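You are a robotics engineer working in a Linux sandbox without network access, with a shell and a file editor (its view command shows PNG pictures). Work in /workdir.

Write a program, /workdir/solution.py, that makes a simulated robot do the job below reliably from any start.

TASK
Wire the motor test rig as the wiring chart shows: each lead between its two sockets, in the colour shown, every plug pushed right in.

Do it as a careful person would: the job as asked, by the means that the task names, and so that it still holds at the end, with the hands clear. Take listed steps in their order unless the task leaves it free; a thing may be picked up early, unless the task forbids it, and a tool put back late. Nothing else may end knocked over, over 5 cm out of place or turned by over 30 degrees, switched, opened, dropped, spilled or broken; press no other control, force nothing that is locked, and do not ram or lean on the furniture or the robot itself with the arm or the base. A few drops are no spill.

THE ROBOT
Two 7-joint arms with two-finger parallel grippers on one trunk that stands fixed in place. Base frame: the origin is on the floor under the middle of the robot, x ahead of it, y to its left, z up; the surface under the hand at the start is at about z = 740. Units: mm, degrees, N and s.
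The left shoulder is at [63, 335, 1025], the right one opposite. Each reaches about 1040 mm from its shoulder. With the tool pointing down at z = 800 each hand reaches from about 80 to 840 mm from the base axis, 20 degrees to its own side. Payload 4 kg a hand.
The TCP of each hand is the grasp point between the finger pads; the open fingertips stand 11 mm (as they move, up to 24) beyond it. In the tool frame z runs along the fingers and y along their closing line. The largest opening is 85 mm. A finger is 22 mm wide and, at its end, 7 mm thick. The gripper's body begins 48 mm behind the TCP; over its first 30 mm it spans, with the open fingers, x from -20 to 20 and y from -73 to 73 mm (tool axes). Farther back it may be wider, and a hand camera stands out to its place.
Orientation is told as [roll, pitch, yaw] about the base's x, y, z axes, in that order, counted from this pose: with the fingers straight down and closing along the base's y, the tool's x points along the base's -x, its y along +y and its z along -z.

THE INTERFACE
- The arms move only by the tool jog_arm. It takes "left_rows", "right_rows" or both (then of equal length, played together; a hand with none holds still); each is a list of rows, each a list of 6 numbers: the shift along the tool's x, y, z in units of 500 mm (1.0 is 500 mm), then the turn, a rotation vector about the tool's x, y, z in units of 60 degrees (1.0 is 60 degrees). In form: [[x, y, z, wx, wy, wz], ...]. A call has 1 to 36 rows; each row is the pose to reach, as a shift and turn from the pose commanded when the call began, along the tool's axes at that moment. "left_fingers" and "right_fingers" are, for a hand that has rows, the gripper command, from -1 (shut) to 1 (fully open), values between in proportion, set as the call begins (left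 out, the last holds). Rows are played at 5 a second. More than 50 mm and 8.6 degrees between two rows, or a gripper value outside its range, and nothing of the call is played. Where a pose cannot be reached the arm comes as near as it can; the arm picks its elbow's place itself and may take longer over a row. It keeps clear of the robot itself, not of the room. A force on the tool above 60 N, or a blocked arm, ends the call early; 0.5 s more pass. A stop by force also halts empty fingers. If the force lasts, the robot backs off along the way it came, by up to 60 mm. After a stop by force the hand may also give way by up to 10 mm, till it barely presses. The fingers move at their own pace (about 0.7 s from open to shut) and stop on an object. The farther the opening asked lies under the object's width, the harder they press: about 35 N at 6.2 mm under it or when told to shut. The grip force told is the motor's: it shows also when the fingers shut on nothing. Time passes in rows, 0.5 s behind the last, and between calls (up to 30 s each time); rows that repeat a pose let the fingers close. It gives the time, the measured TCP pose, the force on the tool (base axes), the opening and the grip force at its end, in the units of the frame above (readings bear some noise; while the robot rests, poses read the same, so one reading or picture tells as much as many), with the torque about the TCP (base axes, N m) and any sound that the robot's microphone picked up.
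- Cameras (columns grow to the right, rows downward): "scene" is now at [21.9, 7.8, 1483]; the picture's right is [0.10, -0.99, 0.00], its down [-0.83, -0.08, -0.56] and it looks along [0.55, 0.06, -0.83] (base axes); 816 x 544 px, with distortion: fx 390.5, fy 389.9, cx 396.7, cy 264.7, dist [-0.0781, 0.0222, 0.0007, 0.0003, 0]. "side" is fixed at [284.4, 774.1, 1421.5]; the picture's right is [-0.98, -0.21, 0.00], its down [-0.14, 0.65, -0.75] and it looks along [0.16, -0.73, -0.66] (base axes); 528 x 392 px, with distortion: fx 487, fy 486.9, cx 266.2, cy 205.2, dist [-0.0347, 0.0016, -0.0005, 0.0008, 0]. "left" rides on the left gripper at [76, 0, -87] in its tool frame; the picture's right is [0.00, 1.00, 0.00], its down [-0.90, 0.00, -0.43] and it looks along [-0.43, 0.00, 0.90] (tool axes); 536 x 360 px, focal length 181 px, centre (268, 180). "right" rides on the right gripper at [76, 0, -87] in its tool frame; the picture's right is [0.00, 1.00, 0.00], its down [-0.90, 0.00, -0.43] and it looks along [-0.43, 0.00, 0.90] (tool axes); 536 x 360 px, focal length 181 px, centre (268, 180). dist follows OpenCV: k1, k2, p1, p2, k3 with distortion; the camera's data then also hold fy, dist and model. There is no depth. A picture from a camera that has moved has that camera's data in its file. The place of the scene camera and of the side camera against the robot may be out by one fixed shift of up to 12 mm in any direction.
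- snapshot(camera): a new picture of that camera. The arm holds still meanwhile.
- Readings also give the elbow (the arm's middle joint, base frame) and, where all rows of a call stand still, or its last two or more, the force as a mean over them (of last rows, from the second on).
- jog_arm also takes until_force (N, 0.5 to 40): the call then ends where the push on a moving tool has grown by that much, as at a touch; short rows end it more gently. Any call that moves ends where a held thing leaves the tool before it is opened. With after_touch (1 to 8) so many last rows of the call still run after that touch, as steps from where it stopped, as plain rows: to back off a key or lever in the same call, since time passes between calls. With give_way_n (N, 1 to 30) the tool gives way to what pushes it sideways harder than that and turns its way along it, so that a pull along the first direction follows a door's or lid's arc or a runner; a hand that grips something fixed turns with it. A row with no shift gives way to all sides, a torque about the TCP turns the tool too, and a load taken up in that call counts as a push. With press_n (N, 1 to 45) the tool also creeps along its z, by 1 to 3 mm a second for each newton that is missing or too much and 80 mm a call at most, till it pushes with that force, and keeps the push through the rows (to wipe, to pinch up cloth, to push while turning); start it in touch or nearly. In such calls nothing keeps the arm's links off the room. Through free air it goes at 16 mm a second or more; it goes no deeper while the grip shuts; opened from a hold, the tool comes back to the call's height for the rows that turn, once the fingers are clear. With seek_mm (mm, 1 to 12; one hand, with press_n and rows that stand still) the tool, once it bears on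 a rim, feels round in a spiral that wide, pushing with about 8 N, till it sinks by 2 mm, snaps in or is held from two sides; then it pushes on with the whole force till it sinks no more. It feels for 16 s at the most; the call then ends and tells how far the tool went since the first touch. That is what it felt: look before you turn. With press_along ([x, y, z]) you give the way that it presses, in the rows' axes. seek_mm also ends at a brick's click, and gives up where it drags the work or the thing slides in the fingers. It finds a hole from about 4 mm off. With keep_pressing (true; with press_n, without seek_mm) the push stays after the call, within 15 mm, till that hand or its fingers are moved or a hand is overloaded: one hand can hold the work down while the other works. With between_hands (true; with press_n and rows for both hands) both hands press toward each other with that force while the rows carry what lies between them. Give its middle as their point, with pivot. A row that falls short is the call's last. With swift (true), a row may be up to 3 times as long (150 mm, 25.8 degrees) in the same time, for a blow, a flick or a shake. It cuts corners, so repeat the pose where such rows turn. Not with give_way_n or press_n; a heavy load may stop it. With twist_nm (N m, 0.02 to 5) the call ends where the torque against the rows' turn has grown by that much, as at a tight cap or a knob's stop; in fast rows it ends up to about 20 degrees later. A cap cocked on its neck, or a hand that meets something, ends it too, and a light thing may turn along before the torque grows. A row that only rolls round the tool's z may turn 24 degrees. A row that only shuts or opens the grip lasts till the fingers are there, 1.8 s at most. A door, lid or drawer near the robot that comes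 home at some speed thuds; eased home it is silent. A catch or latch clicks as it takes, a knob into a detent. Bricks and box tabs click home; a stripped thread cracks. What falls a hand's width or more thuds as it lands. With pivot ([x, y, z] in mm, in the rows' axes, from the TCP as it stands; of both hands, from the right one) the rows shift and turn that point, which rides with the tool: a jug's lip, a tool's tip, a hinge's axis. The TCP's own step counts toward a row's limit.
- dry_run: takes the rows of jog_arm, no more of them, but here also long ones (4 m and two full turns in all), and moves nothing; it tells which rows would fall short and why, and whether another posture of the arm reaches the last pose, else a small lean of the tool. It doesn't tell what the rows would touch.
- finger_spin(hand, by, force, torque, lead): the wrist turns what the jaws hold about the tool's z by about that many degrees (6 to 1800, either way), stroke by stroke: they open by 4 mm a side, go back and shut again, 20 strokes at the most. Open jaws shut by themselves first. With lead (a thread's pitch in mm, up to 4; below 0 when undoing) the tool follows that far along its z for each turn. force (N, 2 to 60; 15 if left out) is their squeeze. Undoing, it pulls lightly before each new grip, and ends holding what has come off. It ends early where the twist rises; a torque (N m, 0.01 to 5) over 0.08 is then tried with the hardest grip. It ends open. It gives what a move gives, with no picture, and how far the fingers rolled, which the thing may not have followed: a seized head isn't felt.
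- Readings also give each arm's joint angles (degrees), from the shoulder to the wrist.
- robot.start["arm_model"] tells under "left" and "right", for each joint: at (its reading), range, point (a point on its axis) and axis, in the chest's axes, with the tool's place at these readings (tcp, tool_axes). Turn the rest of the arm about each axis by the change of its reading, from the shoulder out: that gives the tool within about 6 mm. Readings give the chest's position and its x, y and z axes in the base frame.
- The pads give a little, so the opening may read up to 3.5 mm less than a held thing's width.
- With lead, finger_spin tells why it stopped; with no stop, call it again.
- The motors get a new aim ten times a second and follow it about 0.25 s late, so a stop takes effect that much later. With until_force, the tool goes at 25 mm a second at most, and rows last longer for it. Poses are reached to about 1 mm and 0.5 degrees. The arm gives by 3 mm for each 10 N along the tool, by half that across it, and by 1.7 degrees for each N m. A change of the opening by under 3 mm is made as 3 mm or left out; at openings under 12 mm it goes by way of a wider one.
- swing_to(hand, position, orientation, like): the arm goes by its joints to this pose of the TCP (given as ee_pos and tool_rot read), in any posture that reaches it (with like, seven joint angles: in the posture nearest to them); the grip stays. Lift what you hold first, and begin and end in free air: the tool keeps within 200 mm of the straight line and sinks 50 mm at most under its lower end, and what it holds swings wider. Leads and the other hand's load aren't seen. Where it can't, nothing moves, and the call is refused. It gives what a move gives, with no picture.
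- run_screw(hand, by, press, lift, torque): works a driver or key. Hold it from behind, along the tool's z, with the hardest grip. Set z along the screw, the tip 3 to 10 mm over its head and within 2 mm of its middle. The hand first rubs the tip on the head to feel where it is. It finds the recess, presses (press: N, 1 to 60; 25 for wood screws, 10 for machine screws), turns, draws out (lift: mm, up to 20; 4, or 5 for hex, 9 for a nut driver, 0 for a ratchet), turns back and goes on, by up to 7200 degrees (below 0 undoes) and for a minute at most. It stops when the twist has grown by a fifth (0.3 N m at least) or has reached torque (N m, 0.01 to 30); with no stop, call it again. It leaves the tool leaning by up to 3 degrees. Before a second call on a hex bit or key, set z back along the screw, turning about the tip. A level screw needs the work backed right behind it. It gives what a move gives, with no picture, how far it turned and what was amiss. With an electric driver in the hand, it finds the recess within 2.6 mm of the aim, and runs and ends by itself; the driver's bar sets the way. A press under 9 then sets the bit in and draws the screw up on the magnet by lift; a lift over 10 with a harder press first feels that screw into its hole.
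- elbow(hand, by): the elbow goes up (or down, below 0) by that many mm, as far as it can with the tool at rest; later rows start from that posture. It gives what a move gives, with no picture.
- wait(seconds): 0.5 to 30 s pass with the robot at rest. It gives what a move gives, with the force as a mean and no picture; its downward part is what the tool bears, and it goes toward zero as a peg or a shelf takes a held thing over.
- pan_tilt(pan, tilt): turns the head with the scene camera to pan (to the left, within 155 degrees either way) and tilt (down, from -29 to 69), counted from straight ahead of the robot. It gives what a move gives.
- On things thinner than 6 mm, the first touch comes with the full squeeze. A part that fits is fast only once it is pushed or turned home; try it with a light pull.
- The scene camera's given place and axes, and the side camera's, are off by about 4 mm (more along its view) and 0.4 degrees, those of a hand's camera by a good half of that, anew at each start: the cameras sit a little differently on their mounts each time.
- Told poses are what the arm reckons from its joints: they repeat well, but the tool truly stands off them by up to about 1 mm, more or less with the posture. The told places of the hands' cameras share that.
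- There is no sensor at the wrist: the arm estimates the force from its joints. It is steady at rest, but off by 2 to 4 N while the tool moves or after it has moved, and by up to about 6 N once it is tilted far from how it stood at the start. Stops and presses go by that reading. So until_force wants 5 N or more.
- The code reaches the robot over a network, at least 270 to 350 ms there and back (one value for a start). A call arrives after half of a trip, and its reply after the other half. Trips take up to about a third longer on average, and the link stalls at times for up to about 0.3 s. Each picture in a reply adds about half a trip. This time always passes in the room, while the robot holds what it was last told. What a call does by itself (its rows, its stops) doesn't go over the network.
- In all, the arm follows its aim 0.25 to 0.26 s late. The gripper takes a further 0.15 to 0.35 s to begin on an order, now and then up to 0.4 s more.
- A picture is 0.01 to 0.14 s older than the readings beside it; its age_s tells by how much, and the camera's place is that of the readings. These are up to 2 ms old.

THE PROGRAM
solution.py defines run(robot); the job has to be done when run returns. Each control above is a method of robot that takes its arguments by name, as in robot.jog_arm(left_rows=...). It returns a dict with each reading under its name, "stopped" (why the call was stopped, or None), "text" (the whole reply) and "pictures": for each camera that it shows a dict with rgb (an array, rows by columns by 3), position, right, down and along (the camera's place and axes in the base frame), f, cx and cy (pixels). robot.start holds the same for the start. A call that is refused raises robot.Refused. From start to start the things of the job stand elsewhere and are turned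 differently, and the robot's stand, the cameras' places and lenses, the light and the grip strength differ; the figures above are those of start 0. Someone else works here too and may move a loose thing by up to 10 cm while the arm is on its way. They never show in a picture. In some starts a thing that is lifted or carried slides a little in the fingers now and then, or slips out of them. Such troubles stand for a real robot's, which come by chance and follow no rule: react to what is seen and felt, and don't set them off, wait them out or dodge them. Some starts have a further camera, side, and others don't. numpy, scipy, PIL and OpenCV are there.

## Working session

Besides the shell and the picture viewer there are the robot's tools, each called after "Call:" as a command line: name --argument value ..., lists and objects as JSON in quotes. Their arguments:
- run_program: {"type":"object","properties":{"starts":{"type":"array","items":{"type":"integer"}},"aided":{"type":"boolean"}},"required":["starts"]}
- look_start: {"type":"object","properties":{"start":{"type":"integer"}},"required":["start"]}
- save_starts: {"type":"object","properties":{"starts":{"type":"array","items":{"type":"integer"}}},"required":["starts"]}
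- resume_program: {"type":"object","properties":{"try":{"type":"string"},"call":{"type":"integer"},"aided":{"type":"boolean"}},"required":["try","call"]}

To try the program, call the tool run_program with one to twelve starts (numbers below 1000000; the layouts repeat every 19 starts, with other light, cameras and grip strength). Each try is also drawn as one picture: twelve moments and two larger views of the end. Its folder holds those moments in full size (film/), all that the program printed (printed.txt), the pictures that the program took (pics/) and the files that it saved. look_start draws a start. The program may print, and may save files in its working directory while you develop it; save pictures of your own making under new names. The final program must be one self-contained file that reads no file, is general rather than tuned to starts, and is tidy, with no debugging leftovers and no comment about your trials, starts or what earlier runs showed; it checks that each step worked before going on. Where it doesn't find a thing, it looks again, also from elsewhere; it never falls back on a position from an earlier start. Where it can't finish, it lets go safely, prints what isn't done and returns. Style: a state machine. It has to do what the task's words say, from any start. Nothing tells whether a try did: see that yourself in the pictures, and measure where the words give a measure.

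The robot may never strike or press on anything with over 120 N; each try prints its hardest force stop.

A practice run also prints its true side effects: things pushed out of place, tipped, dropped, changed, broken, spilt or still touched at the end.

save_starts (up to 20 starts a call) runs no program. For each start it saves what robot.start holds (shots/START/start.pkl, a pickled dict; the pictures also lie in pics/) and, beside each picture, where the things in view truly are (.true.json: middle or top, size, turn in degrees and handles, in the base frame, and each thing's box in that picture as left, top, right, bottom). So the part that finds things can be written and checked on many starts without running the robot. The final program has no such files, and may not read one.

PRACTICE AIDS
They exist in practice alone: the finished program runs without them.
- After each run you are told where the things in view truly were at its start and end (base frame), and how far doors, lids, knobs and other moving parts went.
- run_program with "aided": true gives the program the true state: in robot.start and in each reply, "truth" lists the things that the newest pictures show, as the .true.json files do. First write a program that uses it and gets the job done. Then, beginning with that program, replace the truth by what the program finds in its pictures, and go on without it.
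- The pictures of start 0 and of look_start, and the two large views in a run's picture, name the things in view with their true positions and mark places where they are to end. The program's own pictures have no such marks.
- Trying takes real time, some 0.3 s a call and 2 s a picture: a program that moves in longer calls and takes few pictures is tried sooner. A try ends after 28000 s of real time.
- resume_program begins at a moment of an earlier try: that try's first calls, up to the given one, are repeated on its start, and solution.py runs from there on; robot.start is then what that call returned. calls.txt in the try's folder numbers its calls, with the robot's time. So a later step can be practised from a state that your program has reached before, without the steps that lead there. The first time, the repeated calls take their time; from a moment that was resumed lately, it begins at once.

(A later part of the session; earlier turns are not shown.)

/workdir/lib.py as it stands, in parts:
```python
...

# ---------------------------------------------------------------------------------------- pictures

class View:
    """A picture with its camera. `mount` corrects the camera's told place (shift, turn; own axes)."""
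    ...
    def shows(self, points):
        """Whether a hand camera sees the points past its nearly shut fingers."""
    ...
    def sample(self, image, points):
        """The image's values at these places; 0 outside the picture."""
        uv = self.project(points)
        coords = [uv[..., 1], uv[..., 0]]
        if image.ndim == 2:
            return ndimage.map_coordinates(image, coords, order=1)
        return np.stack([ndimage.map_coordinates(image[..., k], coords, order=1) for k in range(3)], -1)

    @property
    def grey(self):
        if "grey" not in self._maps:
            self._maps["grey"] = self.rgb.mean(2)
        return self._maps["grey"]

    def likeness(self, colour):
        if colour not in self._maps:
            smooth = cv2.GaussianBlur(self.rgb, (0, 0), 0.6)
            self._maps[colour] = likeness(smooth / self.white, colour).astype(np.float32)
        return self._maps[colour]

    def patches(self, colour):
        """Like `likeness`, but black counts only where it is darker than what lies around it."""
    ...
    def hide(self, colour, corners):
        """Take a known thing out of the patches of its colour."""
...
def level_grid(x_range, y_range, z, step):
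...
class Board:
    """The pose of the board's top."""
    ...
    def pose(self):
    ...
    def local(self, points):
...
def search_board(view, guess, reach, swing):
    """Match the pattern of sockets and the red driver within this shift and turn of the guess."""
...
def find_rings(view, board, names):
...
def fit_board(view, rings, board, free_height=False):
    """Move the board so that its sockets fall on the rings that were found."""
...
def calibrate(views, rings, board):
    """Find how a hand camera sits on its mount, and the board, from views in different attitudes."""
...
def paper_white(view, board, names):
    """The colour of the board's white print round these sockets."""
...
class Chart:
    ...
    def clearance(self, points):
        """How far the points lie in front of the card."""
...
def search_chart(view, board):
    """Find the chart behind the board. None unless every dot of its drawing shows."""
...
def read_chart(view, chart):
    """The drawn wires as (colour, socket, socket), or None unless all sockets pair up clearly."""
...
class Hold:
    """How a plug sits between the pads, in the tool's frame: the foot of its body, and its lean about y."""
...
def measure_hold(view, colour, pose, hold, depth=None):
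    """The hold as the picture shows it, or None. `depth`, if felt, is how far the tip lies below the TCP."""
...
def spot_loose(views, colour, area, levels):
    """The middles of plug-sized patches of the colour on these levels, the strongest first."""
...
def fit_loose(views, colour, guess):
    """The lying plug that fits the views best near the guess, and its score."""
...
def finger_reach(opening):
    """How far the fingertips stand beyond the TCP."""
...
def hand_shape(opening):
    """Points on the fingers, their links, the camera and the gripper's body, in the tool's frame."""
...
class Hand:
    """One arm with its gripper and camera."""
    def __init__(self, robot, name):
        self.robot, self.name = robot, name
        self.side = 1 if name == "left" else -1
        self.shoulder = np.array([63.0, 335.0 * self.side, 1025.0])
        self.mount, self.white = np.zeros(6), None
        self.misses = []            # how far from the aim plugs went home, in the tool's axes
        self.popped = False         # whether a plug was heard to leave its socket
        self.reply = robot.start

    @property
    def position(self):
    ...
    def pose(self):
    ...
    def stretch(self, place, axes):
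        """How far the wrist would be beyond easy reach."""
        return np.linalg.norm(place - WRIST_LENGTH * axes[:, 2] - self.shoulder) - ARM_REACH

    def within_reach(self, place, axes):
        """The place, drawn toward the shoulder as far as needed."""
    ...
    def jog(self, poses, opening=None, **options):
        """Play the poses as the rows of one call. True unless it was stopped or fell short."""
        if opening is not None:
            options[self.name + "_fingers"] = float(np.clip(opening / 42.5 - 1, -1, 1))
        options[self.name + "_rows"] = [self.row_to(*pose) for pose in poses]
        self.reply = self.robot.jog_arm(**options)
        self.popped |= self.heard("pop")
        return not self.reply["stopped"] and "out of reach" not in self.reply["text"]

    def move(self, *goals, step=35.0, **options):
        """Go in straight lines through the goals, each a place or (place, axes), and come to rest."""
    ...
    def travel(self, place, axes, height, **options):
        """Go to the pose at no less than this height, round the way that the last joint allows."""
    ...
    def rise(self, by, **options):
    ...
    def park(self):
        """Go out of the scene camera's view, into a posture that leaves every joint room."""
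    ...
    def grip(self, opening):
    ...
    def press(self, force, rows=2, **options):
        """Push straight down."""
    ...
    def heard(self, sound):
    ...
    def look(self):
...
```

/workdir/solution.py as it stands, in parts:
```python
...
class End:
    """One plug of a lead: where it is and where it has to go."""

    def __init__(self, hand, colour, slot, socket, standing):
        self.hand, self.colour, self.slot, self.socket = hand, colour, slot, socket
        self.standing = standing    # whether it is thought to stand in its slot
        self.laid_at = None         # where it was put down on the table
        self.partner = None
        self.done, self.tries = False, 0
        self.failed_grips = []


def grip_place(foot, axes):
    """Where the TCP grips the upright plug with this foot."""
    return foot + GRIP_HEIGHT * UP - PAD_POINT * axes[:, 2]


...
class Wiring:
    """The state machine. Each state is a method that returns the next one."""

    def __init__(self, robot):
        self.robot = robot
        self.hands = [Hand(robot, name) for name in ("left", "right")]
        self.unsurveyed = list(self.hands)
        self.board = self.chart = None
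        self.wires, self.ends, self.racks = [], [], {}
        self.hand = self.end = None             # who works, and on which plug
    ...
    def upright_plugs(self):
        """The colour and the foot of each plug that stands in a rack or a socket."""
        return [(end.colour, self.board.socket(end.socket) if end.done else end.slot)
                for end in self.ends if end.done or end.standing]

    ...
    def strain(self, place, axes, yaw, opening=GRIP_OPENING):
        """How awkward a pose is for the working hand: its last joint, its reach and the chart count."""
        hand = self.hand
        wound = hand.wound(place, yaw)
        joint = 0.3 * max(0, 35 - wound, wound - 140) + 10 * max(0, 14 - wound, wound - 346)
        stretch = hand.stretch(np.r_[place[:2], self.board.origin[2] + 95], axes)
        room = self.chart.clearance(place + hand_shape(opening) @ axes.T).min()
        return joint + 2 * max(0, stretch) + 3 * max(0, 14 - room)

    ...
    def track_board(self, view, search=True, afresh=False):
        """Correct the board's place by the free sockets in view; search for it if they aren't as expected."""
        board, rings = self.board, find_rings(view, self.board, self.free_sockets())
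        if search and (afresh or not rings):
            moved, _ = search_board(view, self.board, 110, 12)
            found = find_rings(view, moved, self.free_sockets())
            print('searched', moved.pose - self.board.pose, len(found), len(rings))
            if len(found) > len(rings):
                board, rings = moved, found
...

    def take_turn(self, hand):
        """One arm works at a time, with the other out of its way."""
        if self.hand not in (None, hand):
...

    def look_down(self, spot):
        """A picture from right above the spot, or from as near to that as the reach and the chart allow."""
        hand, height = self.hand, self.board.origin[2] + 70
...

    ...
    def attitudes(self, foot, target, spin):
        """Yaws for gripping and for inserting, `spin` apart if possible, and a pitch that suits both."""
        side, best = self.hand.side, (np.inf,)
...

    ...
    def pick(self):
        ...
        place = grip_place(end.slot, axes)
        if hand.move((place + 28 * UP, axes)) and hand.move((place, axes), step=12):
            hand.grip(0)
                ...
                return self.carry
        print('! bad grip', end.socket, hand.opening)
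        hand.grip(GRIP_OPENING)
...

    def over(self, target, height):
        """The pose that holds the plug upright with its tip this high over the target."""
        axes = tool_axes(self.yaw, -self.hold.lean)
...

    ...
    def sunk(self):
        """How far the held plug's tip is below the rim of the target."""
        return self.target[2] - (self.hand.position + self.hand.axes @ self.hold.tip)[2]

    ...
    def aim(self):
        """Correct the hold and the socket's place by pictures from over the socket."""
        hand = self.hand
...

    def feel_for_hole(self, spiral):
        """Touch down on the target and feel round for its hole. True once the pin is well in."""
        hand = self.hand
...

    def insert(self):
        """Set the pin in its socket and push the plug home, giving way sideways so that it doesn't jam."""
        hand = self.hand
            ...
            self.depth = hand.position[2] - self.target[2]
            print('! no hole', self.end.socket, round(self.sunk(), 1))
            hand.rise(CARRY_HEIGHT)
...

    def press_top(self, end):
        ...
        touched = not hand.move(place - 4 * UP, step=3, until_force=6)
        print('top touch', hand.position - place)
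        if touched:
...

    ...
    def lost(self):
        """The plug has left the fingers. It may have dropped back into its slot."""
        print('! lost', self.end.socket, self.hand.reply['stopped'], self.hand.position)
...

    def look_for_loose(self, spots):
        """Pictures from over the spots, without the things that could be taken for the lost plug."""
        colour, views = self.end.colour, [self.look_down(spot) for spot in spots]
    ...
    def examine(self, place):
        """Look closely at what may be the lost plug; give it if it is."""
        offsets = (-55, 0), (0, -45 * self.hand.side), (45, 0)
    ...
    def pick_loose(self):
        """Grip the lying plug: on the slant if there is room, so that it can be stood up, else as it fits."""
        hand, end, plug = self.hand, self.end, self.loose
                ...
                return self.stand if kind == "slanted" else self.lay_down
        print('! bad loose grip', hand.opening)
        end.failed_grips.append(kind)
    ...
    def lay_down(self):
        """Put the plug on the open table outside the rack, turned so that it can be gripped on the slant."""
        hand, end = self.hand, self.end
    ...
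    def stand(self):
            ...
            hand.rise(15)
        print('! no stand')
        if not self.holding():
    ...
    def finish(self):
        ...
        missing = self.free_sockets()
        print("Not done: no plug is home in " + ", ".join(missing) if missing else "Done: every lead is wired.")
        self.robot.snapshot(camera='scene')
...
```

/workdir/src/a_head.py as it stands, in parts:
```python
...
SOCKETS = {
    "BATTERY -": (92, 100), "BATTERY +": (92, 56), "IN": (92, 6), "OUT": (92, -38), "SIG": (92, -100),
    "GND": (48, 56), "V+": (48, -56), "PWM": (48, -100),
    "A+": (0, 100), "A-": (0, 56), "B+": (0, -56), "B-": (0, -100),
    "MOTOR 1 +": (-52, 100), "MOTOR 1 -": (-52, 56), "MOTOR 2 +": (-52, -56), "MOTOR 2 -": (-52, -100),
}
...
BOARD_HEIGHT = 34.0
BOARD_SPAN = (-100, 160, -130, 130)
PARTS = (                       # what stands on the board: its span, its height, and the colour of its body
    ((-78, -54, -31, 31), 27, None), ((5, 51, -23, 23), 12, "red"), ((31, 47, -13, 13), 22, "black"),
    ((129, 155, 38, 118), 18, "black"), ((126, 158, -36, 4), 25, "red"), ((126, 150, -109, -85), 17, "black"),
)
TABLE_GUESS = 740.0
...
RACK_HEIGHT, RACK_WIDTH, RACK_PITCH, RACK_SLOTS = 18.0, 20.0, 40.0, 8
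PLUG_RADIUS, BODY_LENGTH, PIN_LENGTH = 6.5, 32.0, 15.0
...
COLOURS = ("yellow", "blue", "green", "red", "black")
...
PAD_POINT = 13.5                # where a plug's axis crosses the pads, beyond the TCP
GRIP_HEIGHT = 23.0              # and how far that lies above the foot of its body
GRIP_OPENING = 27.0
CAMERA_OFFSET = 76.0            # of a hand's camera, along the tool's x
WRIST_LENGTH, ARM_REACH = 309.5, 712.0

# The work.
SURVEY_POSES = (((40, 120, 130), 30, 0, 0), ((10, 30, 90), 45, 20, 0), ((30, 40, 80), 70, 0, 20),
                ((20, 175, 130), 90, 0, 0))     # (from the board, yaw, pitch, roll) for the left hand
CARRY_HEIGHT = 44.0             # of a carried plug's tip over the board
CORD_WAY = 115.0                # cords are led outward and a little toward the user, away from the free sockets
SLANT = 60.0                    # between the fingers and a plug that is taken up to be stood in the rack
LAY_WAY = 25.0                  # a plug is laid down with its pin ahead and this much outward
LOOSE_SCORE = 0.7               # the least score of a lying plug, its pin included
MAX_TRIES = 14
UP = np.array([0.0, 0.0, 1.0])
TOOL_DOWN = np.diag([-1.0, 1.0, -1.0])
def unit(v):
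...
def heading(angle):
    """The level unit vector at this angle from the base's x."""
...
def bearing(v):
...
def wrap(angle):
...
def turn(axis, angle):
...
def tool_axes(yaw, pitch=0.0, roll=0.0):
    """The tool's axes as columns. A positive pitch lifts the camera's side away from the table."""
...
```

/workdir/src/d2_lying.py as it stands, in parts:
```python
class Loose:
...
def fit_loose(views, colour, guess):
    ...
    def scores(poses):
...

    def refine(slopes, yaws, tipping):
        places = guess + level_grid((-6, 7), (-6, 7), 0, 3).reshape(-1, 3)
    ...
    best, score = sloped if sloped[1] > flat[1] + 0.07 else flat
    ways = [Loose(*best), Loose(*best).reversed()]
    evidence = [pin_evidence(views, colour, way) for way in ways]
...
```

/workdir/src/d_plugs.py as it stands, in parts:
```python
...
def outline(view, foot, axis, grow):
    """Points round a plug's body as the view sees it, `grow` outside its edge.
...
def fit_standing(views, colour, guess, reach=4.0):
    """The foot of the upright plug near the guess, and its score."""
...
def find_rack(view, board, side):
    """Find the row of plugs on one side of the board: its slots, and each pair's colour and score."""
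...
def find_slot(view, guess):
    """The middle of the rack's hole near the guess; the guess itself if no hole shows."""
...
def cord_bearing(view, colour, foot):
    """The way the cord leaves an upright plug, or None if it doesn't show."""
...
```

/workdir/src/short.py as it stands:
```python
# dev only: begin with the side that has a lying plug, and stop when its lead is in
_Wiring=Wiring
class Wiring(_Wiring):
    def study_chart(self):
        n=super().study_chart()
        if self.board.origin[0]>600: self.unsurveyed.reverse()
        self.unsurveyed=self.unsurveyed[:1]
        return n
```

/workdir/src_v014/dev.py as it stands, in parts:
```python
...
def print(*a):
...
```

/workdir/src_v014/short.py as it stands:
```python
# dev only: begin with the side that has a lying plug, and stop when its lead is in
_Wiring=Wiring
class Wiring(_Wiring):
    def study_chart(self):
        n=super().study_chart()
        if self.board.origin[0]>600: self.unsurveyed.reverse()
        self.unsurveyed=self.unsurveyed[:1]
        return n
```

```bash
cd /workdir && python3 - <<'E'
s=open('src/d2_lying.py').read()
a=s.index('    def refine(slopes'); b=s.index('    ways = [')
s=s[:a]+'''    def refine(poses, tipping):
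        """Climb from the best of the poses: the score reached, and its pose."""
        steps = np.unique(np.array(list(product((-1, 0, 1), repeat=5))) * (1, 1, 1.3, 4, tipping), axis=0)
        best = poses[np.argmax(scores(poses))]
        for size in (2, 2, 2, 2, 1, 1, 1, 0.5, 0.5):
            poses = best + size * steps
            fits = scores(poses)
            weight = np.clip(fits - fits.max() + 0.01, 0, None)
            best = weight @ poses / weight.sum()
        return fits.max(), best

    places = guess + level_grid((-9, 10), (-9, 10), 0, 3).reshape(-1, 3)
    coarse = np.array([(*place, *angles) for place in places for angles in product(range(0, 360, 15), (0, 25, 60))])
    sloped = refine(coarse, 5)
    flat = refine(np.r_[coarse[::3], [sloped[1] * (1, 1, 1, 1, 0)]], 0)
    score, best = sloped if sloped[0] > flat[0] + 0.07 else flat
'''+s[b:]
open('src/d2_lying.py','w').write(s)
E
./mk.sh h_main.py; python3 t9.py; python3 t7.py 013_start9 011_start1 011_start15 2>&1 | head -40
```

```text
014_start20 (167, 169, 171) 0.92 [ 784.79 -250.9   757.48] -112.7107333563361 64.14725296186047 0.19396042823791504
014_start20 (167, 169, 171) 0.76 [ 782.25 -250.17  758.69] -135.31059993299732 59.48735072922987 0.1796119213104248
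014_start20 (128, 130, 132) 1.06 [ 799.37 -361.88  746.64] -76.86257269007166 -0.0 0.16379404067993164
014_start15 (32, 34, 36) 1.13 [666.69 100.9  748.42] 149.06187402480327 -0.0 0.17110586166381836
014_start15 (21, 23, 25) 1.13 [666.79 100.9  747.75] 148.8405564258453 0.0 0.16783952713012695
011_start1 V+ 10 1.1 TRUE []
     1.08 [ 754.6 -243.9  745.8] -6 0 [2.5 0.9]
     1.03 [ 806.8 -268.7  764.1] -25 -87 [1.2 0.8]
     0.73 [648.8 -91.5 772.5] 92 0 [0.7 0.5]
011_start15 BATTERY + 9 1.2 TRUE [([660.0, 105.0, 746.0], 90)]
     1.16 [660.3 104.4 747.3] 150 0 [2.5 0.3]
     0.83 [557.7 -44.2 782.4] -1 0 [1.  0.9]
     0.76 [713.4 131.7 772.1] 20 -54 [0.5 0.4]
011_start15 OUT 19 1.0 TRUE [([655.0, 104.0, 747.0], 90)]
     0.95 [613.9 -52.4 781.8] 128 -87 [1.2 0.5]
     0.94 [ 707.7 -222.   764.7] -23 -84 [1.1 0.4]
     0.68 [ 711.7 -223.4  757.7] 156 40 [0.9 0.6]
```

```bash
cd /workdir && cat > src/h_main.py <<'E'
# ----------------------------------------------------------------------------------------- the job

class End:
    """One plug of a lead: where it is and where it has to go."""

    def __init__(self, hand, colour, slot, socket, standing):
        self.hand, self.colour, self.slot, self.socket = hand, colour, slot, socket
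        self.partner = None
        self.standing = standing    # whether it is thought to stand in its slot
        self.lies_at = None         # where it was last known to lie
        self.laid = False           # whether it was put down out of the way, to wait for its turn
        self.done = False
        self.tries, self.setbacks, self.failed_grips = 0, 0, []

    def urgency(self):
        """Plugs that lie about come first, and those that give trouble last."""
        return 2 if self.setbacks >= 3 else int(self.standing or self.laid)

    def note_failure(self, place, axes):
        self.setbacks += 1
        self.failed_grips.append((place, axes))

    def distrust(self, place, axes):
        """A cost for grips that are like those that have failed."""
        return sum(25 * np.exp(-np.sum((place - at) ** 2) / 50 - np.sum((axes - turned) ** 2) / 0.15)
                   for at, turned in self.failed_grips)


def grip_place(foot, axes):
    """Where the TCP grips the upright plug with this foot."""
    return foot + GRIP_HEIGHT * UP - PAD_POINT * axes[:, 2]


def loose_grips(plug):
    """Ways to grip a lying plug, as (cost, kind, yaw, pitch, opening, where the middle of the fingertips goes)."""
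    aside = heading(plug.yaw + 90)
    attitudes = [("across", about, pitch) for about in (0, 180) for pitch in (0, 15, -15, -30)]
    attitudes += [("slanted", 0, SLANT - 90 + plug.slope)] * (abs(plug.slope) < 25)
    gaps = (6.5, 6.5), (8, 3), (3, 8), (2.5, 2.5), (8, 0.8), (0.8, 8)
    for (kind, about, pitch), twist, along, (left, right) in product(attitudes, range(-24, 25, 12), (0, 4, -5), gaps):
        width = 2 * PLUG_RADIUS + 20 * np.tan(np.radians(abs(twist)))
        cost = 8 / (min(left, right) + 0.5) + 0.4 * abs(twist) + max(along, -2.5 * along)
        cost += (kind == "across") * (25 + 0.2 * abs(pitch))
        middle = plug.foot + (GRIP_HEIGHT + along - 4 * (kind == "slanted")) * plug.axis + (left - right) / 2 * aside
        yield cost, kind, plug.yaw + about + twist, pitch, width + left + right, middle
    for about, shift, along in product((90, -90), (0, 3, -3, 6, -6), (0, 4, -4)):
        middle = plug.middle + (along - PIN_LENGTH / 2) * plug.axis + shift * aside
        yield 40 + abs(shift) + abs(along) + abs(plug.slope), "endwise", plug.yaw + about, 0, 58, middle


class Wiring:
    """The state machine. Each state is a method that returns the next one."""

    def __init__(self, robot):
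        self.robot = robot
        self.hands = [Hand(robot, name) for name in ("left", "right")]
        self.head_poses = iter(HEAD_POSES)
        self.unsurveyed = list(self.hands)
        self.board = self.chart = None
        self.wires, self.ends, self.racks = [], [], {}
        self.unseen, self.shaken = set(), set()     # plugs in their sockets, yet to be looked at or pushed again
        self.hand = self.end = None                 # who works, and on which plug
        self.hold = self.loose = None               # how that plug is held, or how it lies
        self.lay_pose = self.lay_spot = None        # how and where it can be put down
        self.spin = self.yaw = 0.0                  # how it is to be turned, and the tool's yaw for setting it in
        self.target = self.depth = None             # the hole, and how far the tip was felt to be below the TCP
        self.attempts = 0

    def run(self):
        state, refusals = self.study_chart, 0
        while state is not None and refusals < 4:
            print('=====', state.__name__, self.end and self.end.socket)  #D
            try:
                state = state()
            except self.robot.Refused as refusal:
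                print('! refused', refusal)  #D
                state, refusals = self.let_go, refusals + 1
        missing = self.free_sockets()
        print("Not done: no plug is home in " + ", ".join(missing) if missing else "Done: every lead is wired.")

    # ---- what is known of the rig

    def free_sockets(self):
        taken = {end.socket for end in self.ends if end.done}
        return [name for name in SOCKETS if name not in taken]

    def foot_of(self, end):
        return self.board.socket(end.socket) if end.done else end.slot

    def upright_plugs(self):
        """The colour and the foot of each plug that stands in a rack or a socket."""
        return [(end.colour, self.foot_of(end)) for end in self.ends if end.done or end.standing]

    def ground(self, points, margin=0.0):
        """The height of whatever stands within the margin of each point, leads aside."""
        board = self.board
        x, y, _ = board.local(points).T
        height = np.full(len(points), board.table)
        for (x0, x1, y0, y1), top, _ in ((BOARD_SPAN, 0, None),) + PARTS:
            height[(x > x0 - margin) & (x < x1 + margin) & (y > y0 - margin) & (y < y1 + margin)] = board.origin[2] + top
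        for slots in self.racks.values():
            way, offsets = unit(slots[-1] - slots[0]), points - slots.mean(0)
            along, across = np.abs(offsets @ way), np.abs(offsets @ np.cross(UP, way))
            height[(along < RACK_PITCH * 3.8 + margin) & (across < RACK_WIDTH / 2 + margin)] = slots[0, 2]
        for _, foot in self.upright_plugs():
            height[np.linalg.norm((points - foot)[:, :2], axis=1) < PLUG_RADIUS + 1.5 + margin] = foot[2] + BODY_LENGTH
        return height

    def strain(self, place, axes, yaw, opening=GRIP_OPENING):
        """How awkward a pose is for the working hand: its last joint, its reach and the chart count."""
        hand = self.hand
        wound = hand.wound(place, yaw)
        joint = 0.3 * max(0, 35 - wound, wound - 140) + 10 * max(0, 14 - wound, wound - 346)
        stretch = hand.stretch(np.r_[place[:2], self.board.origin[2] + 95], axes)
        room = self.chart.clearance(place + hand_shape(opening) @ axes.T).min()
        return joint + 2 * max(0, stretch) + 3 * max(0, 14 - room)

    def crowding(self, place, axes, opening):
        """A cost for a pose in which the hand would touch the rig, or nearly so."""
        points = place + hand_shape(opening) @ axes.T
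        inside, near, fairly_near = ((self.ground(points, margin) - points[:, 2]).max() for margin in (0, 1.2, 3))
        return (inside > 0) * (40 + 3 * inside) + 8 * (near > 0) + 6 * (fairly_near > 0)

    def track_board(self, view, search=True, afresh=False):
        """Correct the board's place by the free sockets in view; search for it if they aren't as expected."""
        board, rings = self.board, find_rings(view, self.board, self.free_sockets())
        if search and (afresh or not rings):
            moved, _ = search_board(view, self.board, 110, 12)
            found = find_rings(view, moved, self.free_sockets())
            print('searched', moved.pose - self.board.pose, len(found), len(rings))  #D
            if len(found) > len(rings):
                board, rings = moved, found
        if rings:
            self.board = fit_board(view, rings, board)
        print('rings', len(rings), self.board.pose - board.pose)  #D

    def take_turn(self, hand):
        """One arm works at a time, with the other out of its way."""
        if self.hand not in (None, hand):
            self.hand.park()
        self.hand = hand
        return hand

    def look_down(self, spot, height=70):
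        """A picture from right above the spot, or from as near to that as the reach and the chart allow."""
        hand, height = self.hand, self.board.origin[2] + height
        axes = tool_axes(hand.side * 90)
        place = hand.within_reach(np.r_[spot[:2], height] - CAMERA_OFFSET * axes[:, 0], axes)
        while self.chart.clearance(place + hand_shape(GRIP_OPENING) @ axes.T).min() < 15:
            place[0] -= 5
        hand.travel(place, axes, height, opening=GRIP_OPENING)
        return hand.look()

    # ---- states: getting to know the rig

    def study_chart(self):
        """Find the board and read the chart with the head's camera, from another angle each time."""
        for hand in self.hands:
            hand.park()
        for head_pose in self.head_poses:
            if head_pose:
                self.robot.pan_tilt(**head_pose)
            view = View(self.robot.snapshot(camera="scene")["pictures"]["scene"])
            board, _ = search_board(view, Board(575, 0, TABLE_GUESS + BOARD_HEIGHT, 0), 330, 30)
            chart = search_chart(view, board)
            wires = chart and read_chart(view, chart)
            print('chart', head_pose, board.pose, wires and len(wires))  #D
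            if wires:
                self.board, self.chart, self.wires = board, chart, wires
                return self.survey
        return self.finish

    def survey(self):
        """Calibrate the next hand's camera on the board."""
        hand = self.take_turn(self.unsurveyed[0])
        side, views, rings = hand.side, [], []
        for offset, yaw, pitch, roll in SURVEY_POSES:
            axes = tool_axes(side * yaw, pitch, side * roll)
            place = hand.within_reach(self.board.origin + np.multiply(offset, (1, side, 1)), axes)
            hand.travel(place, axes, self.board.origin[2] + (80 if views else 150))
            views.append(hand.look())
            board, _ = search_board(views[-1], self.board, *((12, 1.5) if any(rings) else (110, 9)))
            found = find_rings(views[-1], board, self.free_sockets())
            if len(found) >= 3:
                self.board = fit_board(views[-1], found, board, free_height=True)
            rings.append(find_rings(views[-1], self.board, self.free_sockets()) if len(found) >= 3 else {})
            print(self.board.pose, len(rings[-1]))  #D
        if sum(map(bool, rings)) < 3:
            return self.study_chart
        hand.mount, self.board = calibrate(views, rings, self.board)
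        view, names = next(pair for pair in zip(views, rings) if pair[1])
        hand.white = paper_white(view, self.board, names)
        print('mount', hand.mount, self.board.pose, 'white', hand.white)  #D
        return self.read_rack

    def read_rack(self):
        """List the plugs in the rack on the working hand's side, and give each its socket."""
        hand, ends = self.unsurveyed.pop(0), []
        for offset in (None, (20, 170), (-30, 120), (60, 200)):
            view = hand.look() if offset is None else self.look_down(self.board.place(np.multiply(offset, (1, hand.side))), 130)
            slots, colours, scores = find_rack(view, self.board, hand.side)
            print(slots[0], slots[-1], colours, scores)  #D
            found = self.match_leads(slots, colours, scores > 0.3)
            if len(found) > len(ends):
                ends, self.racks[hand] = found, slots
            if len(ends) == RACK_SLOTS:
                break
        self.ends += ends
        return self.choose

    def match_leads(self, slots, colours, filled):
        """The ends of the rack's leads. Each lead gets the open wire of its colour that lies most on its side."""
        hand, ends = self.hand, []
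        for k, colour in enumerate(colours):
            taken = {end.socket for end in self.ends + ends}
            wires = [wire[1:] for wire in self.wires if wire[0] == colour and wire[1] not in taken]
            if wires and filled[2 * k:2 * k + 2].any():
                sockets = max(wires, key=lambda names: hand.side * sum(SOCKETS[name][1] for name in names))
                sockets = sorted(sockets, key=lambda name: (SOCKETS[name][0], -hand.side * SOCKETS[name][1]))
                pair = [End(hand, colour, slots[i], name, filled[i]) for i, name in enumerate(sockets, 2 * k)]
                pair[0].partner, pair[1].partner = pair[1], pair[0]
                ends += pair
        return ends

    def choose(self):
        """Take the next plug; those in a rack go from its near end to the far one."""
        if self.hand.popped:
            self.shaken = {end for end in self.ends if end.done}
            self.unseen |= self.shaken
            self.hand.popped = False
        waiting = [end for end in self.ends if not end.done and end.tries < MAX_TRIES]
        if self.shaken or (self.unseen and not waiting):
            return self.inspect
        if not waiting:
            return self.survey if self.unsurveyed else self.finish
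        self.end = min(waiting, key=End.urgency)
        self.end.tries += 1
        self.take_turn(self.end.hand)
        return self.find if self.end.standing else self.search

    # ---- states: from the rack to the socket

    def attitudes(self, foot, target, spin):
        """Yaws for gripping and for inserting, `spin` apart if possible, and a pitch that suits both."""
        side, best = self.hand.side, (np.inf,)
        for pitch, yaw, slack in product(range(0, -31, -3), range(-20, 161, 5), (0, -10, 10, -20, 20, -40, 40)):
            yaws = side * yaw, side * (yaw + slack) + spin
            cost = 0.5 * abs(pitch) + 0.3 * abs(slack) + 0.02 * abs(side * yaws[1] - 60)
            for at, angle in zip((foot, target), yaws):
                if cost < best[0]:
                    axes = tool_axes(angle, pitch)
                    place = grip_place(at, axes)
                    cost += self.strain(place, axes, angle) + self.end.distrust(place, axes)
            best = min(best, (cost, *yaws, pitch))
        return best[1:]

    def find(self):
        """Look closely at the plug in its slot and at the way its cord leaves it; from two sides if in doubt."""
        hand, end = self.hand, self.end
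        socket = self.board.socket(end.socket)
        views = [self.look_down(end.slot - (50, 0, 0))] if end.tries > 1 else []
        yaw, _, pitch = self.attitudes(end.slot, socket, 0)
        axes = tool_axes(yaw, pitch)
        hand.travel(grip_place(end.slot, axes) + 45 * UP + 15 * heading(yaw), axes, self.board.origin[2] + 75,
                    opening=GRIP_OPENING)
        view = hand.look()
        foot, score = fit_standing([view], end.colour, end.slot)
        score = min([score] + [fit_standing([other], end.colour, foot, 1.0)[1] for other in views])
        cord = cord_bearing(view, end.colour, foot)
        print('plug', foot, foot - end.slot, round(score, 2), 'cord', cord)  #D
        if score < 0.4:
            end.standing = False
            return self.search
        end.slot = foot
        way = np.clip(hand.side * bearing(foot - socket), CORD_WAY + hand.side * self.board.yaw, 150)
        self.spin = np.clip(wrap(hand.side * way - (hand.side * 90 if cord is None else cord)), -110, 110)
        return self.pick

    def pick(self):
        hand, end = self.hand, self.end
        yaw, self.yaw, pitch = self.attitudes(end.slot, self.board.socket(end.socket), self.spin)
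        axes = tool_axes(yaw, pitch)
        place = grip_place(end.slot, axes)
        if hand.move((place + 28 * UP, axes)) and hand.move((place, axes), step=12, **{}):
            hand.grip(0)
            if 11.0 < hand.opening < 13.6:
                self.hold = Hold(hand.axes.T @ (end.slot - hand.position) * (1, 0, 1), -pitch)
                self.lay_spot = self.outside(end.slot)
                self.lay_pose = self.lay_spot + 8 * UP, axes
                return self.carry
        print('! bad grip', end.socket, hand.opening)  #D
        end.note_failure(place, axes)
        hand.grip(GRIP_OPENING)
        hand.rise(45)
        return self.choose

    def over(self, target, height):
        """The pose that holds the plug upright with its tip this high over the target."""
        axes = tool_axes(self.yaw, -self.hold.lean)
        return target + height * UP + axes @ (self.hand.bias - self.hold.tip), axes

    def sunk(self):
        """How far the held plug's tip is below the rim of the target."""
        return self.target[2] - (self.hand.position + self.hand.axes @ self.hold.tip)[2]

    def miss(self):
        """How far the hand has gone sideways from its aim."""
        return (self.hand.position - self.over(self.target, 0)[0]) * (1, 1, 0)

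    def carry(self):
        hand = self.hand
        self.end.standing = False
        self.depth, self.attempts = None, 0
        place, axes = self.over(self.board.socket(self.end.socket), CARRY_HEIGHT)
        hand.move(hand.position + 25 * UP, np.r_[hand.position[:2], place[2]], (place, axes), step=20)
        return self.aim if hand.holding else self.lost

    def aim(self):
        """Correct the hold and the socket's place by pictures from over the socket."""
        hand = self.hand
        for high in (True, False):
            if not high:
                hand.move(self.over(self.board.socket(self.end.socket), 10), step=12, until_force=12)
            if not hand.holding:
                return self.lost
            view, before = hand.look(), self.board
            self.track_board(view, search=high, afresh=self.attempts >= 2)
            hold = measure_hold(view, self.end.colour, hand.pose, self.hold, self.depth)
            print('aim', hold and (hold.tip - self.hold.tip, round(hold.lean - self.hold.lean, 1)))  #D
            self.hold, self.depth = hold or self.hold, None
            if high and np.linalg.norm(self.board.origin - before.origin) > 10:
                hand.move(self.over(self.board.socket(self.end.socket), CARRY_HEIGHT))
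        self.target = self.board.socket(self.end.socket)
        return self.insert

    def feel_for_hole(self, spiral):
        """Touch down on the target and feel round for its hole. True once the pin is well in."""
        hand = self.hand
        hand.move(self.over(self.target, 5), step=10, until_force=12)
        if hand.holding:
            hand.move(self.over(self.target, -8), step=2, until_force=6)
        print('touch', round(self.sunk(), 1))  #D
        if hand.holding and self.sunk() > -3.5:
            hand.press(10, seek_mm=spiral)
        print('sought', round(self.sunk(), 1))  #D
        return hand.holding and self.sunk() > 5

    def insert(self):
        """Set the pin in its socket and push the plug home, giving way sideways so that it doesn't jam."""
        hand, end = self.hand, self.end
        if not self.feel_for_hole(4):
            if not hand.holding:
                return self.lost
            self.attempts += 1
            self.depth = hand.position[2] - self.target[2]
            print('! no hole', end.socket, round(self.sunk(), 1))  #D
            hand.rise(CARRY_HEIGHT)
            return self.aim if self.attempts < 4 else self.stand
        snapped = hand.heard("snap")
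        hand.press(20, rows=8, give_way_n=1)
        snapped |= hand.heard("snap")
        print('RESULT', end.socket, snapped, round(self.sunk(), 1), 'miss', hand.axes.T @ self.miss(), 'bias', hand.bias)  #D
        if snapped:
            hand.misses.append(hand.bias + hand.axes.T @ self.miss())
            self.set_done(end, True)
        hand.grip(GRIP_OPENING)
        hand.rise(50)
        return self.choose if snapped else self.seat

    def set_done(self, end, done):
        end.done = done
        if done:
            self.unseen.add(end)

    def press_top(self, end):
        """Push on the top of a plug in its socket with the shut fingertips. True if it is there, and home."""
        hand = self.hand
        top = self.board.socket(end.socket) + BODY_LENGTH * UP
        yaw, _, pitch = self.attitudes(top, top, 0)
        axes = tool_axes(yaw, pitch)
        place = top - finger_reach(0) * axes[:, 2]
        hand.travel(place + 22 * UP, axes, top[2] + 45, opening=0)
        touched = not hand.move(place - 4 * UP, step=3, until_force=6)
        print('top touch', hand.position - place)  #D
        if touched:
            hand.press(22, rows=8, give_way_n=1)
        home = touched and (hand.heard("snap") or abs(hand.position[2] - place[2]) < 2.5)
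        print('! top', end.socket, touched, hand.heard("snap"), round(hand.position[2] - place[2], 1))  #D
        hand.rise(45)
        return home

    def seat(self):
        self.set_done(self.end, self.press_top(self.end))
        return self.choose

    # ---- states: a plug that lies about

    def lost(self):
        """The plug has left the fingers. It may have dropped back into its slot."""
        print('! lost', self.end.socket, self.hand.reply['stopped'], self.hand.position)  #D
        self.hand.grip(max(GRIP_OPENING, self.hand.opening))
        self.end.standing, self.end.tries = True, self.end.tries + 1
        return self.find

    def look_for_loose(self, spots):
        """Pictures from over the spots, without the things that could be taken for the lost plug."""
        colour, views = self.end.colour, [self.look_down(spot) for spot in spots]
        for view in views:
            for foot in (foot for shade, foot in self.upright_plugs() if shade == colour):
                view.hide(colour, outline(view, foot, UP, 1.5))
            for span, top, _ in (part for part in PARTS if part[2] == colour):
                corners = self.board.place([(x, y) for x in span[:2] for y in span[2:]])
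                view.hide(colour, np.r_[corners, corners + top / 2 * UP])
        return views

    def examine(self, place):
        """Look closely at what may be the lost plug; give it if it is."""
        offsets = (-55, 0), (0, -45 * self.hand.side), (45, 0)
        views = self.look_for_loose([place[:2] + offset for offset in offsets])
        spots = spot_loose(views, self.end.colour, [(at - 50, at + 50) for at in place[:2]], [place[2] - PLUG_RADIUS])
        fits = [fit_loose(views, self.end.colour, spot) for spot in [place] + spots[:2]]
        plug, score = max(fits, key=lambda fit: fit[1])
        print('examine', place, round(score, 2), plug and (plug.middle - 7.5 * plug.axis, round(wrap(plug.yaw)), round(plug.slope)))  #D
        return plug if score > LOOSE_SCORE else None

    def search(self):
        """Look for the plug where it last lay, then between the rack and the board, on the board and outside."""
        hand, end = self.hand, self.end
        print('search', end.socket)  #D
        self.loose = None if end.lies_at is None else self.examine(end.lies_at)
        end.lies_at, end.laid = None, False
        first, views, tried = self.racks[hand][0], [], []
        area = (first[0] - 70, first[0] + 400), sorted(first[1] + hand.side * np.array([-330, 220]))
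        for outward in (-25, -135, 85, -245):
            if self.loose:
                break
            views += self.look_for_loose([first + (ahead, hand.side * outward, 0) for ahead in (40, 150, 260)])
            self.track_board(views[-2], search=outward == -135)
            if self.stands_in_socket(end, views):
                return self.seat
            spots = spot_loose(views, end.colour, area, np.linspace(self.board.table, self.board.origin[2], 3))
            spots = [spot for spot in spots if self.chart.clearance(spot) > 0
                     and self.ground(spot[None])[0] < spot[2] + 8]
            fits = sorted((fit_loose(views, end.colour, spot) for spot in spots[:14]), key=lambda fit: -fit[1])
            print('fits', [(p.middle, round(p.slope), round(s, 2)) for p, s in fits[:4] if p])  #D
            for plug in [plug for plug, score in fits[:4] if score > LOOSE_SCORE - 0.15]:
                if not self.loose and all(np.linalg.norm(plug.middle - at) > 15 for at in tried):
                    tried.append(plug.middle)
                    self.loose = self.examine(plug.middle)
        if self.loose:
            return self.pick_loose
        print('! not found', end.socket)  #D
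        end.standing, end.tries, end.setbacks = True, end.tries + 3, end.setbacks + 3
        return self.choose

    def stands_in_socket(self, end, views):
        foot = self.board.socket(end.socket)
        views = [view for view in views if view.shows(foot) and np.linalg.norm((view.position - foot)[:2]) < 130]
        scores = sorted(max(fit_standing([view], end.colour, foot + rise * UP, 2.0)[1] for rise in (0, 5))
                        for view in views)
        print('stands', end.socket, np.array(scores))  #D
        return len(scores) >= 2 and scores[-2] > 0.4

    def outside(self, slot):
        """Where a plug lies on the open table beside this slot."""
        return np.r_[slot[:2] + (0, self.hand.side * 100), self.board.table + PLUG_RADIUS]

    def clear_spot(self):
        """The place outside the rack that is most free of leads, within the reach of the cord and the arm."""
        hand, end, slots = self.hand, self.end, self.racks[self.hand]
        middle = self.outside(end.slot)
        view = self.look_down(middle)
        grid = middle + level_grid((-160, 161), (-70, 71), 0, 2.0)
        leads = np.max([view.sample(view.patches(colour), grid) for colour in COLOURS], 0)
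        cost = 400 * ndimage.gaussian_filter(np.where(view.shows(grid), leads, 0.1), 9)
        cost += np.abs(grid - middle) @ (0.1, 0.3, 0)
        for excess in (np.linalg.norm(grid - self.foot_of(end.partner), axis=-1) - 290,
                       hand.stretch(grid + 130 * UP, TOOL_DOWN) + 15, 75 - self.chart.clearance(grid),
                       slots[0, 0] - grid[..., 0], hand.side * (middle[1] - grid[..., 1]) - 35):
            cost += 2 * np.maximum(excess, 0)
        return grid.reshape(-1, 3)[np.argmin(cost)]

    def best_loose_grip(self):
        """The grip for the lying plug that has the most room: (kind, place, axes, opening)."""
        hand, plug, best = self.hand, self.loose, (np.inf,)
        floor = self.ground(plug.middle[None])[0]
        for cost, kind, yaw, pitch, opening, middle in sorted(loose_grips(plug), key=lambda grip: grip[0]):
            if cost >= best[0]:
                break
            axes = tool_axes(yaw, pitch)
            tips = np.r_[middle[:2], np.clip(floor + 1, middle[2] - 9, middle[2] - 4) + 11.5 * abs(axes[2, 0])]
            place = tips - finger_reach(opening) * axes[:, 2]
            cost += self.crowding(place, axes, opening) + self.end.distrust(place, axes)
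            cost += 0.5 * self.strain(place, axes, yaw, opening) + 5 * max(0, hand.stretch(place + 80 * UP, axes))
            wound = (hand.wound(place, yaw) + LAY_WAY - hand.side * plug.yaw) % 360
            cost += (kind != "slanted") * (max(0, 20 - wound, wound - 340) + 0.05 * abs(wound - 100))
            if cost < best[0]:
                best = cost, kind, place, axes, opening
                note = kind, round(cost), 'yaw', round(wrap(yaw)), 'pitch', round(pitch), 'opening', round(opening), 'crowd', round(self.crowding(place, axes, opening)), 'plug', plug.middle.round(), round(wrap(plug.yaw)), round(plug.slope)  #D
        print('! grip', self.end.socket, *note)  #D
        return best[1:]

    def pick_loose(self):
        """Grip the lying plug: on the slant if there is room, so that it can be stood up, else as it fits."""
        hand, end, plug = self.hand, self.end, self.loose
        self.lay_spot = self.clear_spot()
        kind, place, axes, opening = self.best_loose_grip()
        width = BODY_LENGTH + PIN_LENGTH if kind == "endwise" else 2 * PLUG_RADIUS
        above = np.r_[place[:2], self.board.origin[2] + 70]
        if hand.travel(above, axes, above[2], opening=opening):
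            hand.move((place + 18 * UP, axes), step=15, until_force=10)
            touched = not hand.move((place - UP, axes), step=3, until_force=6)
            if 2 < hand.position[2] - place[2] < 18:
                hand.press(8, rows=6, give_way_n=2)
            print('down', hand.position - place, touched)  #D
            if hand.position[2] < place[2] + 3.5:
                lift = finger_reach(width) - finger_reach(opening) + 0.8 * touched
                hand.move(np.r_[hand.position[:2], max(hand.position[2], place[2] - 1) + lift])
                hand.grip(0)
        if hand.holding and width - 3.5 < hand.opening < width + 4:
            lean = np.degrees(np.arccos(-hand.axes[:, 2] @ plug.axis))
            self.hold = Hold(hand.axes.T @ (plug.foot - hand.position) * (1, 0, 1), -lean)
            swing = turn(UP, wrap(hand.side * LAY_WAY - plug.yaw))
            self.lay_pose = self.lay_spot + swing @ (hand.position - plug.middle), swing @ hand.axes
            hand.move(hand.position + 25 * UP, np.r_[hand.position[:2], self.board.origin[2] + 95], step=15)
            if hand.holding:
                in_turn = not any(other.standing for other in self.ends[:self.ends.index(end)] if other.hand is hand)
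                return self.stand if kind == "slanted" and in_turn else self.lay_down
        print('! bad loose grip', hand.opening, hand.position - place)  #D
        end.note_failure(place, axes)
        end.lies_at = plug.middle
        hand.grip(opening)
        hand.move(np.r_[hand.position[:2], max(hand.position[2], above[2])], step=20)
        return self.choose

    def lay_down(self):
        """Put the plug on the open table outside the rack, turned so that it can be gripped on the slant."""
        hand, end = self.hand, self.end
        place, axes = self.lay_pose
        hand.travel(place + 40 * UP, axes, self.board.origin[2] + 95, step=25)
        if not hand.holding:
            return self.lost
        hand.move((place - UP, axes), step=4, until_force=6)
        print('laid', self.lay_spot, hand.holding, hand.position - place)  #D
        end.lies_at, end.laid = self.lay_spot, True
        hand.grip(max(GRIP_OPENING, hand.opening + 14))
        hand.move(np.r_[hand.position[:2], self.board.origin[2] + 70], step=20)
        return self.choose

    def stand(self):
        """Stand the held plug in a free slot of the rack, from where it can be gripped afresh."""
        hand, end, options = self.hand, self.end, []
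        taken = [foot for _, foot in self.upright_plugs()]
        for slot, self.yaw in product(self.racks[hand], hand.side * np.arange(20.0, 136.0, 5.0)):
            if all(np.linalg.norm(slot - foot) > 15 for foot in taken):
                pose = self.over(slot, -PIN_LENGTH)
                cost = self.strain(*pose, self.yaw) + self.crowding(*pose, GRIP_OPENING)
                cost += 0.1 * np.linalg.norm(slot - end.slot) + abs(self.hold.lean * (hand.side * self.yaw - 130)) / 200
                options.append((cost, self.yaw, slot))
        cost, self.yaw, slot = min(options, key=lambda option: option[0])
        print('stand', slot, self.yaw, round(cost), self.hold.foot, round(self.hold.lean))  #D
        for _ in range(3):
            hand.travel(*self.over(slot, 27), self.board.origin[2] + 95 * (not _), step=25)
            if not hand.holding:
                return self.lost
            view = hand.look()
            hold = measure_hold(view, end.colour, hand.pose, self.hold)
            self.target = find_slot(view, slot)
            print('slanted', hold and (hand.axes @ (hold.tip - self.hold.tip), round(hold.lean, 1)), self.target - slot)  #D
            self.hold = hold or self.hold
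            if self.hold.lean < -SLANT - 14:
                break
            if self.feel_for_hole(3) and np.linalg.norm(self.miss()) < 5:
                print('! stood', end.socket, self.miss(), round(self.sunk(), 1))  #D
                hand.grip(GRIP_OPENING)
                back = hand.position - 30 * hand.axes[:, 2]
                hand.move(back, back + 50 * UP, step=15)
                end.slot, end.standing = self.target, True
                return self.choose
            print('! no stand', end.socket, self.miss(), round(self.sunk(), 1))  #D
            hand.rise(30)
        return self.lay_down

    # ---- states: the end

    def inspect(self):
        """See that one hand's plugs are in their sockets. Push on those that don't show, or that were shaken."""
        hands = [end.hand for end in self.unseen]
        hand = self.take_turn(self.hand if self.hand in hands else hands[0])
        views = [self.look_down(self.board.place(np.multiply(at, (1, hand.side)))) for at in INSPECTION_SPOTS]
        self.track_board(views[1], search=bool(self.shaken))
        for end in self.ends:
            if end.hand is hand and end in self.unseen:
                if end in self.shaken or not self.stands_in_socket(end, views):
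                    end.done = self.press_top(end)
                self.unseen.discard(end)
                self.shaken.discard(end)
        return self.choose

    def let_go(self):
        """After a refused call: set down what is held, and rise."""
        hand = self.hand
        if hand is None:
            return self.study_chart
        if hand.holding:
            hand.move(np.r_[hand.position[:2], self.board.table], step=6, until_force=6)
            hand.grip(max(GRIP_OPENING, hand.opening + 14))
        hand.rise(80)
        return self.choose

    def finish(self):
        if self.hand is not None:
            self.hand.park()
        self.robot.snapshot(camera='scene')  #D


def run(robot):
    Wiring(robot).run()
E
python3 - <<'E'
def sub(f,a,b):
    s=open('src/'+f).read(); assert s.count(a)==1,(f,a,s.count(a)); open('src/'+f,'w').write(s.replace(a,b))
sub('h_main.py',', step=12, **{})',', step=12)')
sub('a_head.py','# The work.\n','''# The work.
HEAD_POSES = (None, dict(pan=8, tilt=50), dict(pan=-10, tilt=45), dict(pan=20, tilt=58), dict(pan=0, tilt=38))
''')
sub('a_head.py','CARRY_HEIGHT = 44.0','INSPECTION_SPOTS = (-60, 45), (20, 45), (100, 45), (90, -15)    # on the board, for the left hand\nCARRY_HEIGHT = 44.0')
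sub('e_hand.py','''        self.reply = robot.start
''','''        self.shut = False           # whether the fingers were last told to shut
        self.reply = robot.start
''')
sub('e_hand.py','''    @property
    def bias(self):''','''    @property
    def holding(self):
        return self.shut and self.opening > 8

    @property
    def bias(self):''')
sub('e_hand.py','''        if opening is not None:
''','''        if opening is not None:
            self.shut = opening == 0
''')
sub('e_hand.py','- self.shoulder) - ARM_REACH','- self.shoulder, axis=-1) - ARM_REACH')
E
cat > mk.sh <<'E'
#!/bin/bash
cd /workdir/src; P="a_head.py b_view.py c_board.py c2_chart.py d_plugs.py d2_held.py d2_lying.py e_hand.py"
cat $P > ../lib.py; cat $P h_main.py > ../full.py
if [ "$1" == final ]; then grep -v '#D$' ../full.py > ../solution.py; else cat ../full.py "$@" > ../solution.py; fi
E
./mk.sh short.py dev.py; python3 -c "import solution"; grep -n "pop" runs/010_start*/log.txt | cut -c1-250 | head -4; grep -h -B3 -A3 '! lost' runs/011_start15/log.txt | cut -c1-250
```

```text
runs/010_start4/log.txt:62:  #34 77.6 l [611.4, 109.6, 868.2] [0.3, 0.2, 64.9] F [-0.3, 0.9, -0.8] o 12.8 j7 84  heard: pop
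runs/010_start8/log.txt:90:  #49 106.3 l [448.7, 181.8, 869.2] [0.0, -0.1, 59.0] F [0.4, -0.1, -0.3] o 12.9 j7 92  heard: pop
===== carry OUT
  #259 511.1 r [707.3, -221.2, 852.6] [0.1, 0.1, -95.0] F [1.7, 0.1, 0.8] o 0.0 j7 70  row 5 (right): the held thing left the tool; the commanded p
===== lost OUT
! lost OUT stopped in row 5 (right hand): the held thing left the tool; the commanded pose is now the measured one [ 707.3 -221.2  852.6]
  #260 512.5 r [707.3, -221.5, 883.1] [0.1, 0.0, -95.0] F [1.3, 0.7, 1.9] o 27.0 j7 71 {'fingers': -0.36} 
===== search OUT
! search OUT
```

```bash
cd /workdir && python3 - <<'E'
def sub(f,a,b):
    s=open('src/'+f).read(); assert s.count(a)==1,(f,a,s.count(a)); open('src/'+f,'w').write(s.replace(a,b))
sub('h_main.py','''        for _ in range(3):
            hand.travel(*self.over(slot, 27), self.board.origin[2] + 95 * (not _), step=25)
''','''        hand.travel(*self.over(slot, 27), self.board.origin[2] + 95, step=25)
        for _ in range(3):
''')
sub('h_main.py','''            hand.rise(30)
        return self.lay_down''','''            hand.move(hand.position + 25 * UP, self.over(slot, 27))
        return self.lay_down''')
E
cat > src/drop.py <<'E'
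# dev only: let go of some plugs on the way, to practise the recovery
_W2=Wiring
class Wiring(_W2):
    drops=None
    def carry(self):
        hand,end=self.hand,self.end
        if self.drops is None:
            self.rng=np.random.default_rng(int(abs(sum(self.robot.start['left_joint angles']))*10)+SEED)
            lying=any(not e.standing for e in self.ends)
            self.drops=[] if lying else list(self.rng.choice(8,2,replace=False))
        k=self.ends.index(end)
        if k in self.drops:
            self.drops.remove(k); end.standing=False
            place,axes=self.over(self.board.socket(end.socket),CARRY_HEIGHT)
            f=self.rng.uniform(0.05,1); top=np.r_[hand.position[:2],place[2]]
            sw=Rotation.from_matrix(hand.axes.T@axes).as_rotvec(degrees=True)
            hand.move(hand.position+25*UP,top,(top+f*(place-top),hand.axes@turn(sw,f)),step=20)
            print('! DROP',end.socket,round(f,2))
            return self.lost
        return super().carry()
SEED=0
E
./mk.sh short.py drop.py dev.py; python3 -c "import solution"
```

```text
(no output)
```

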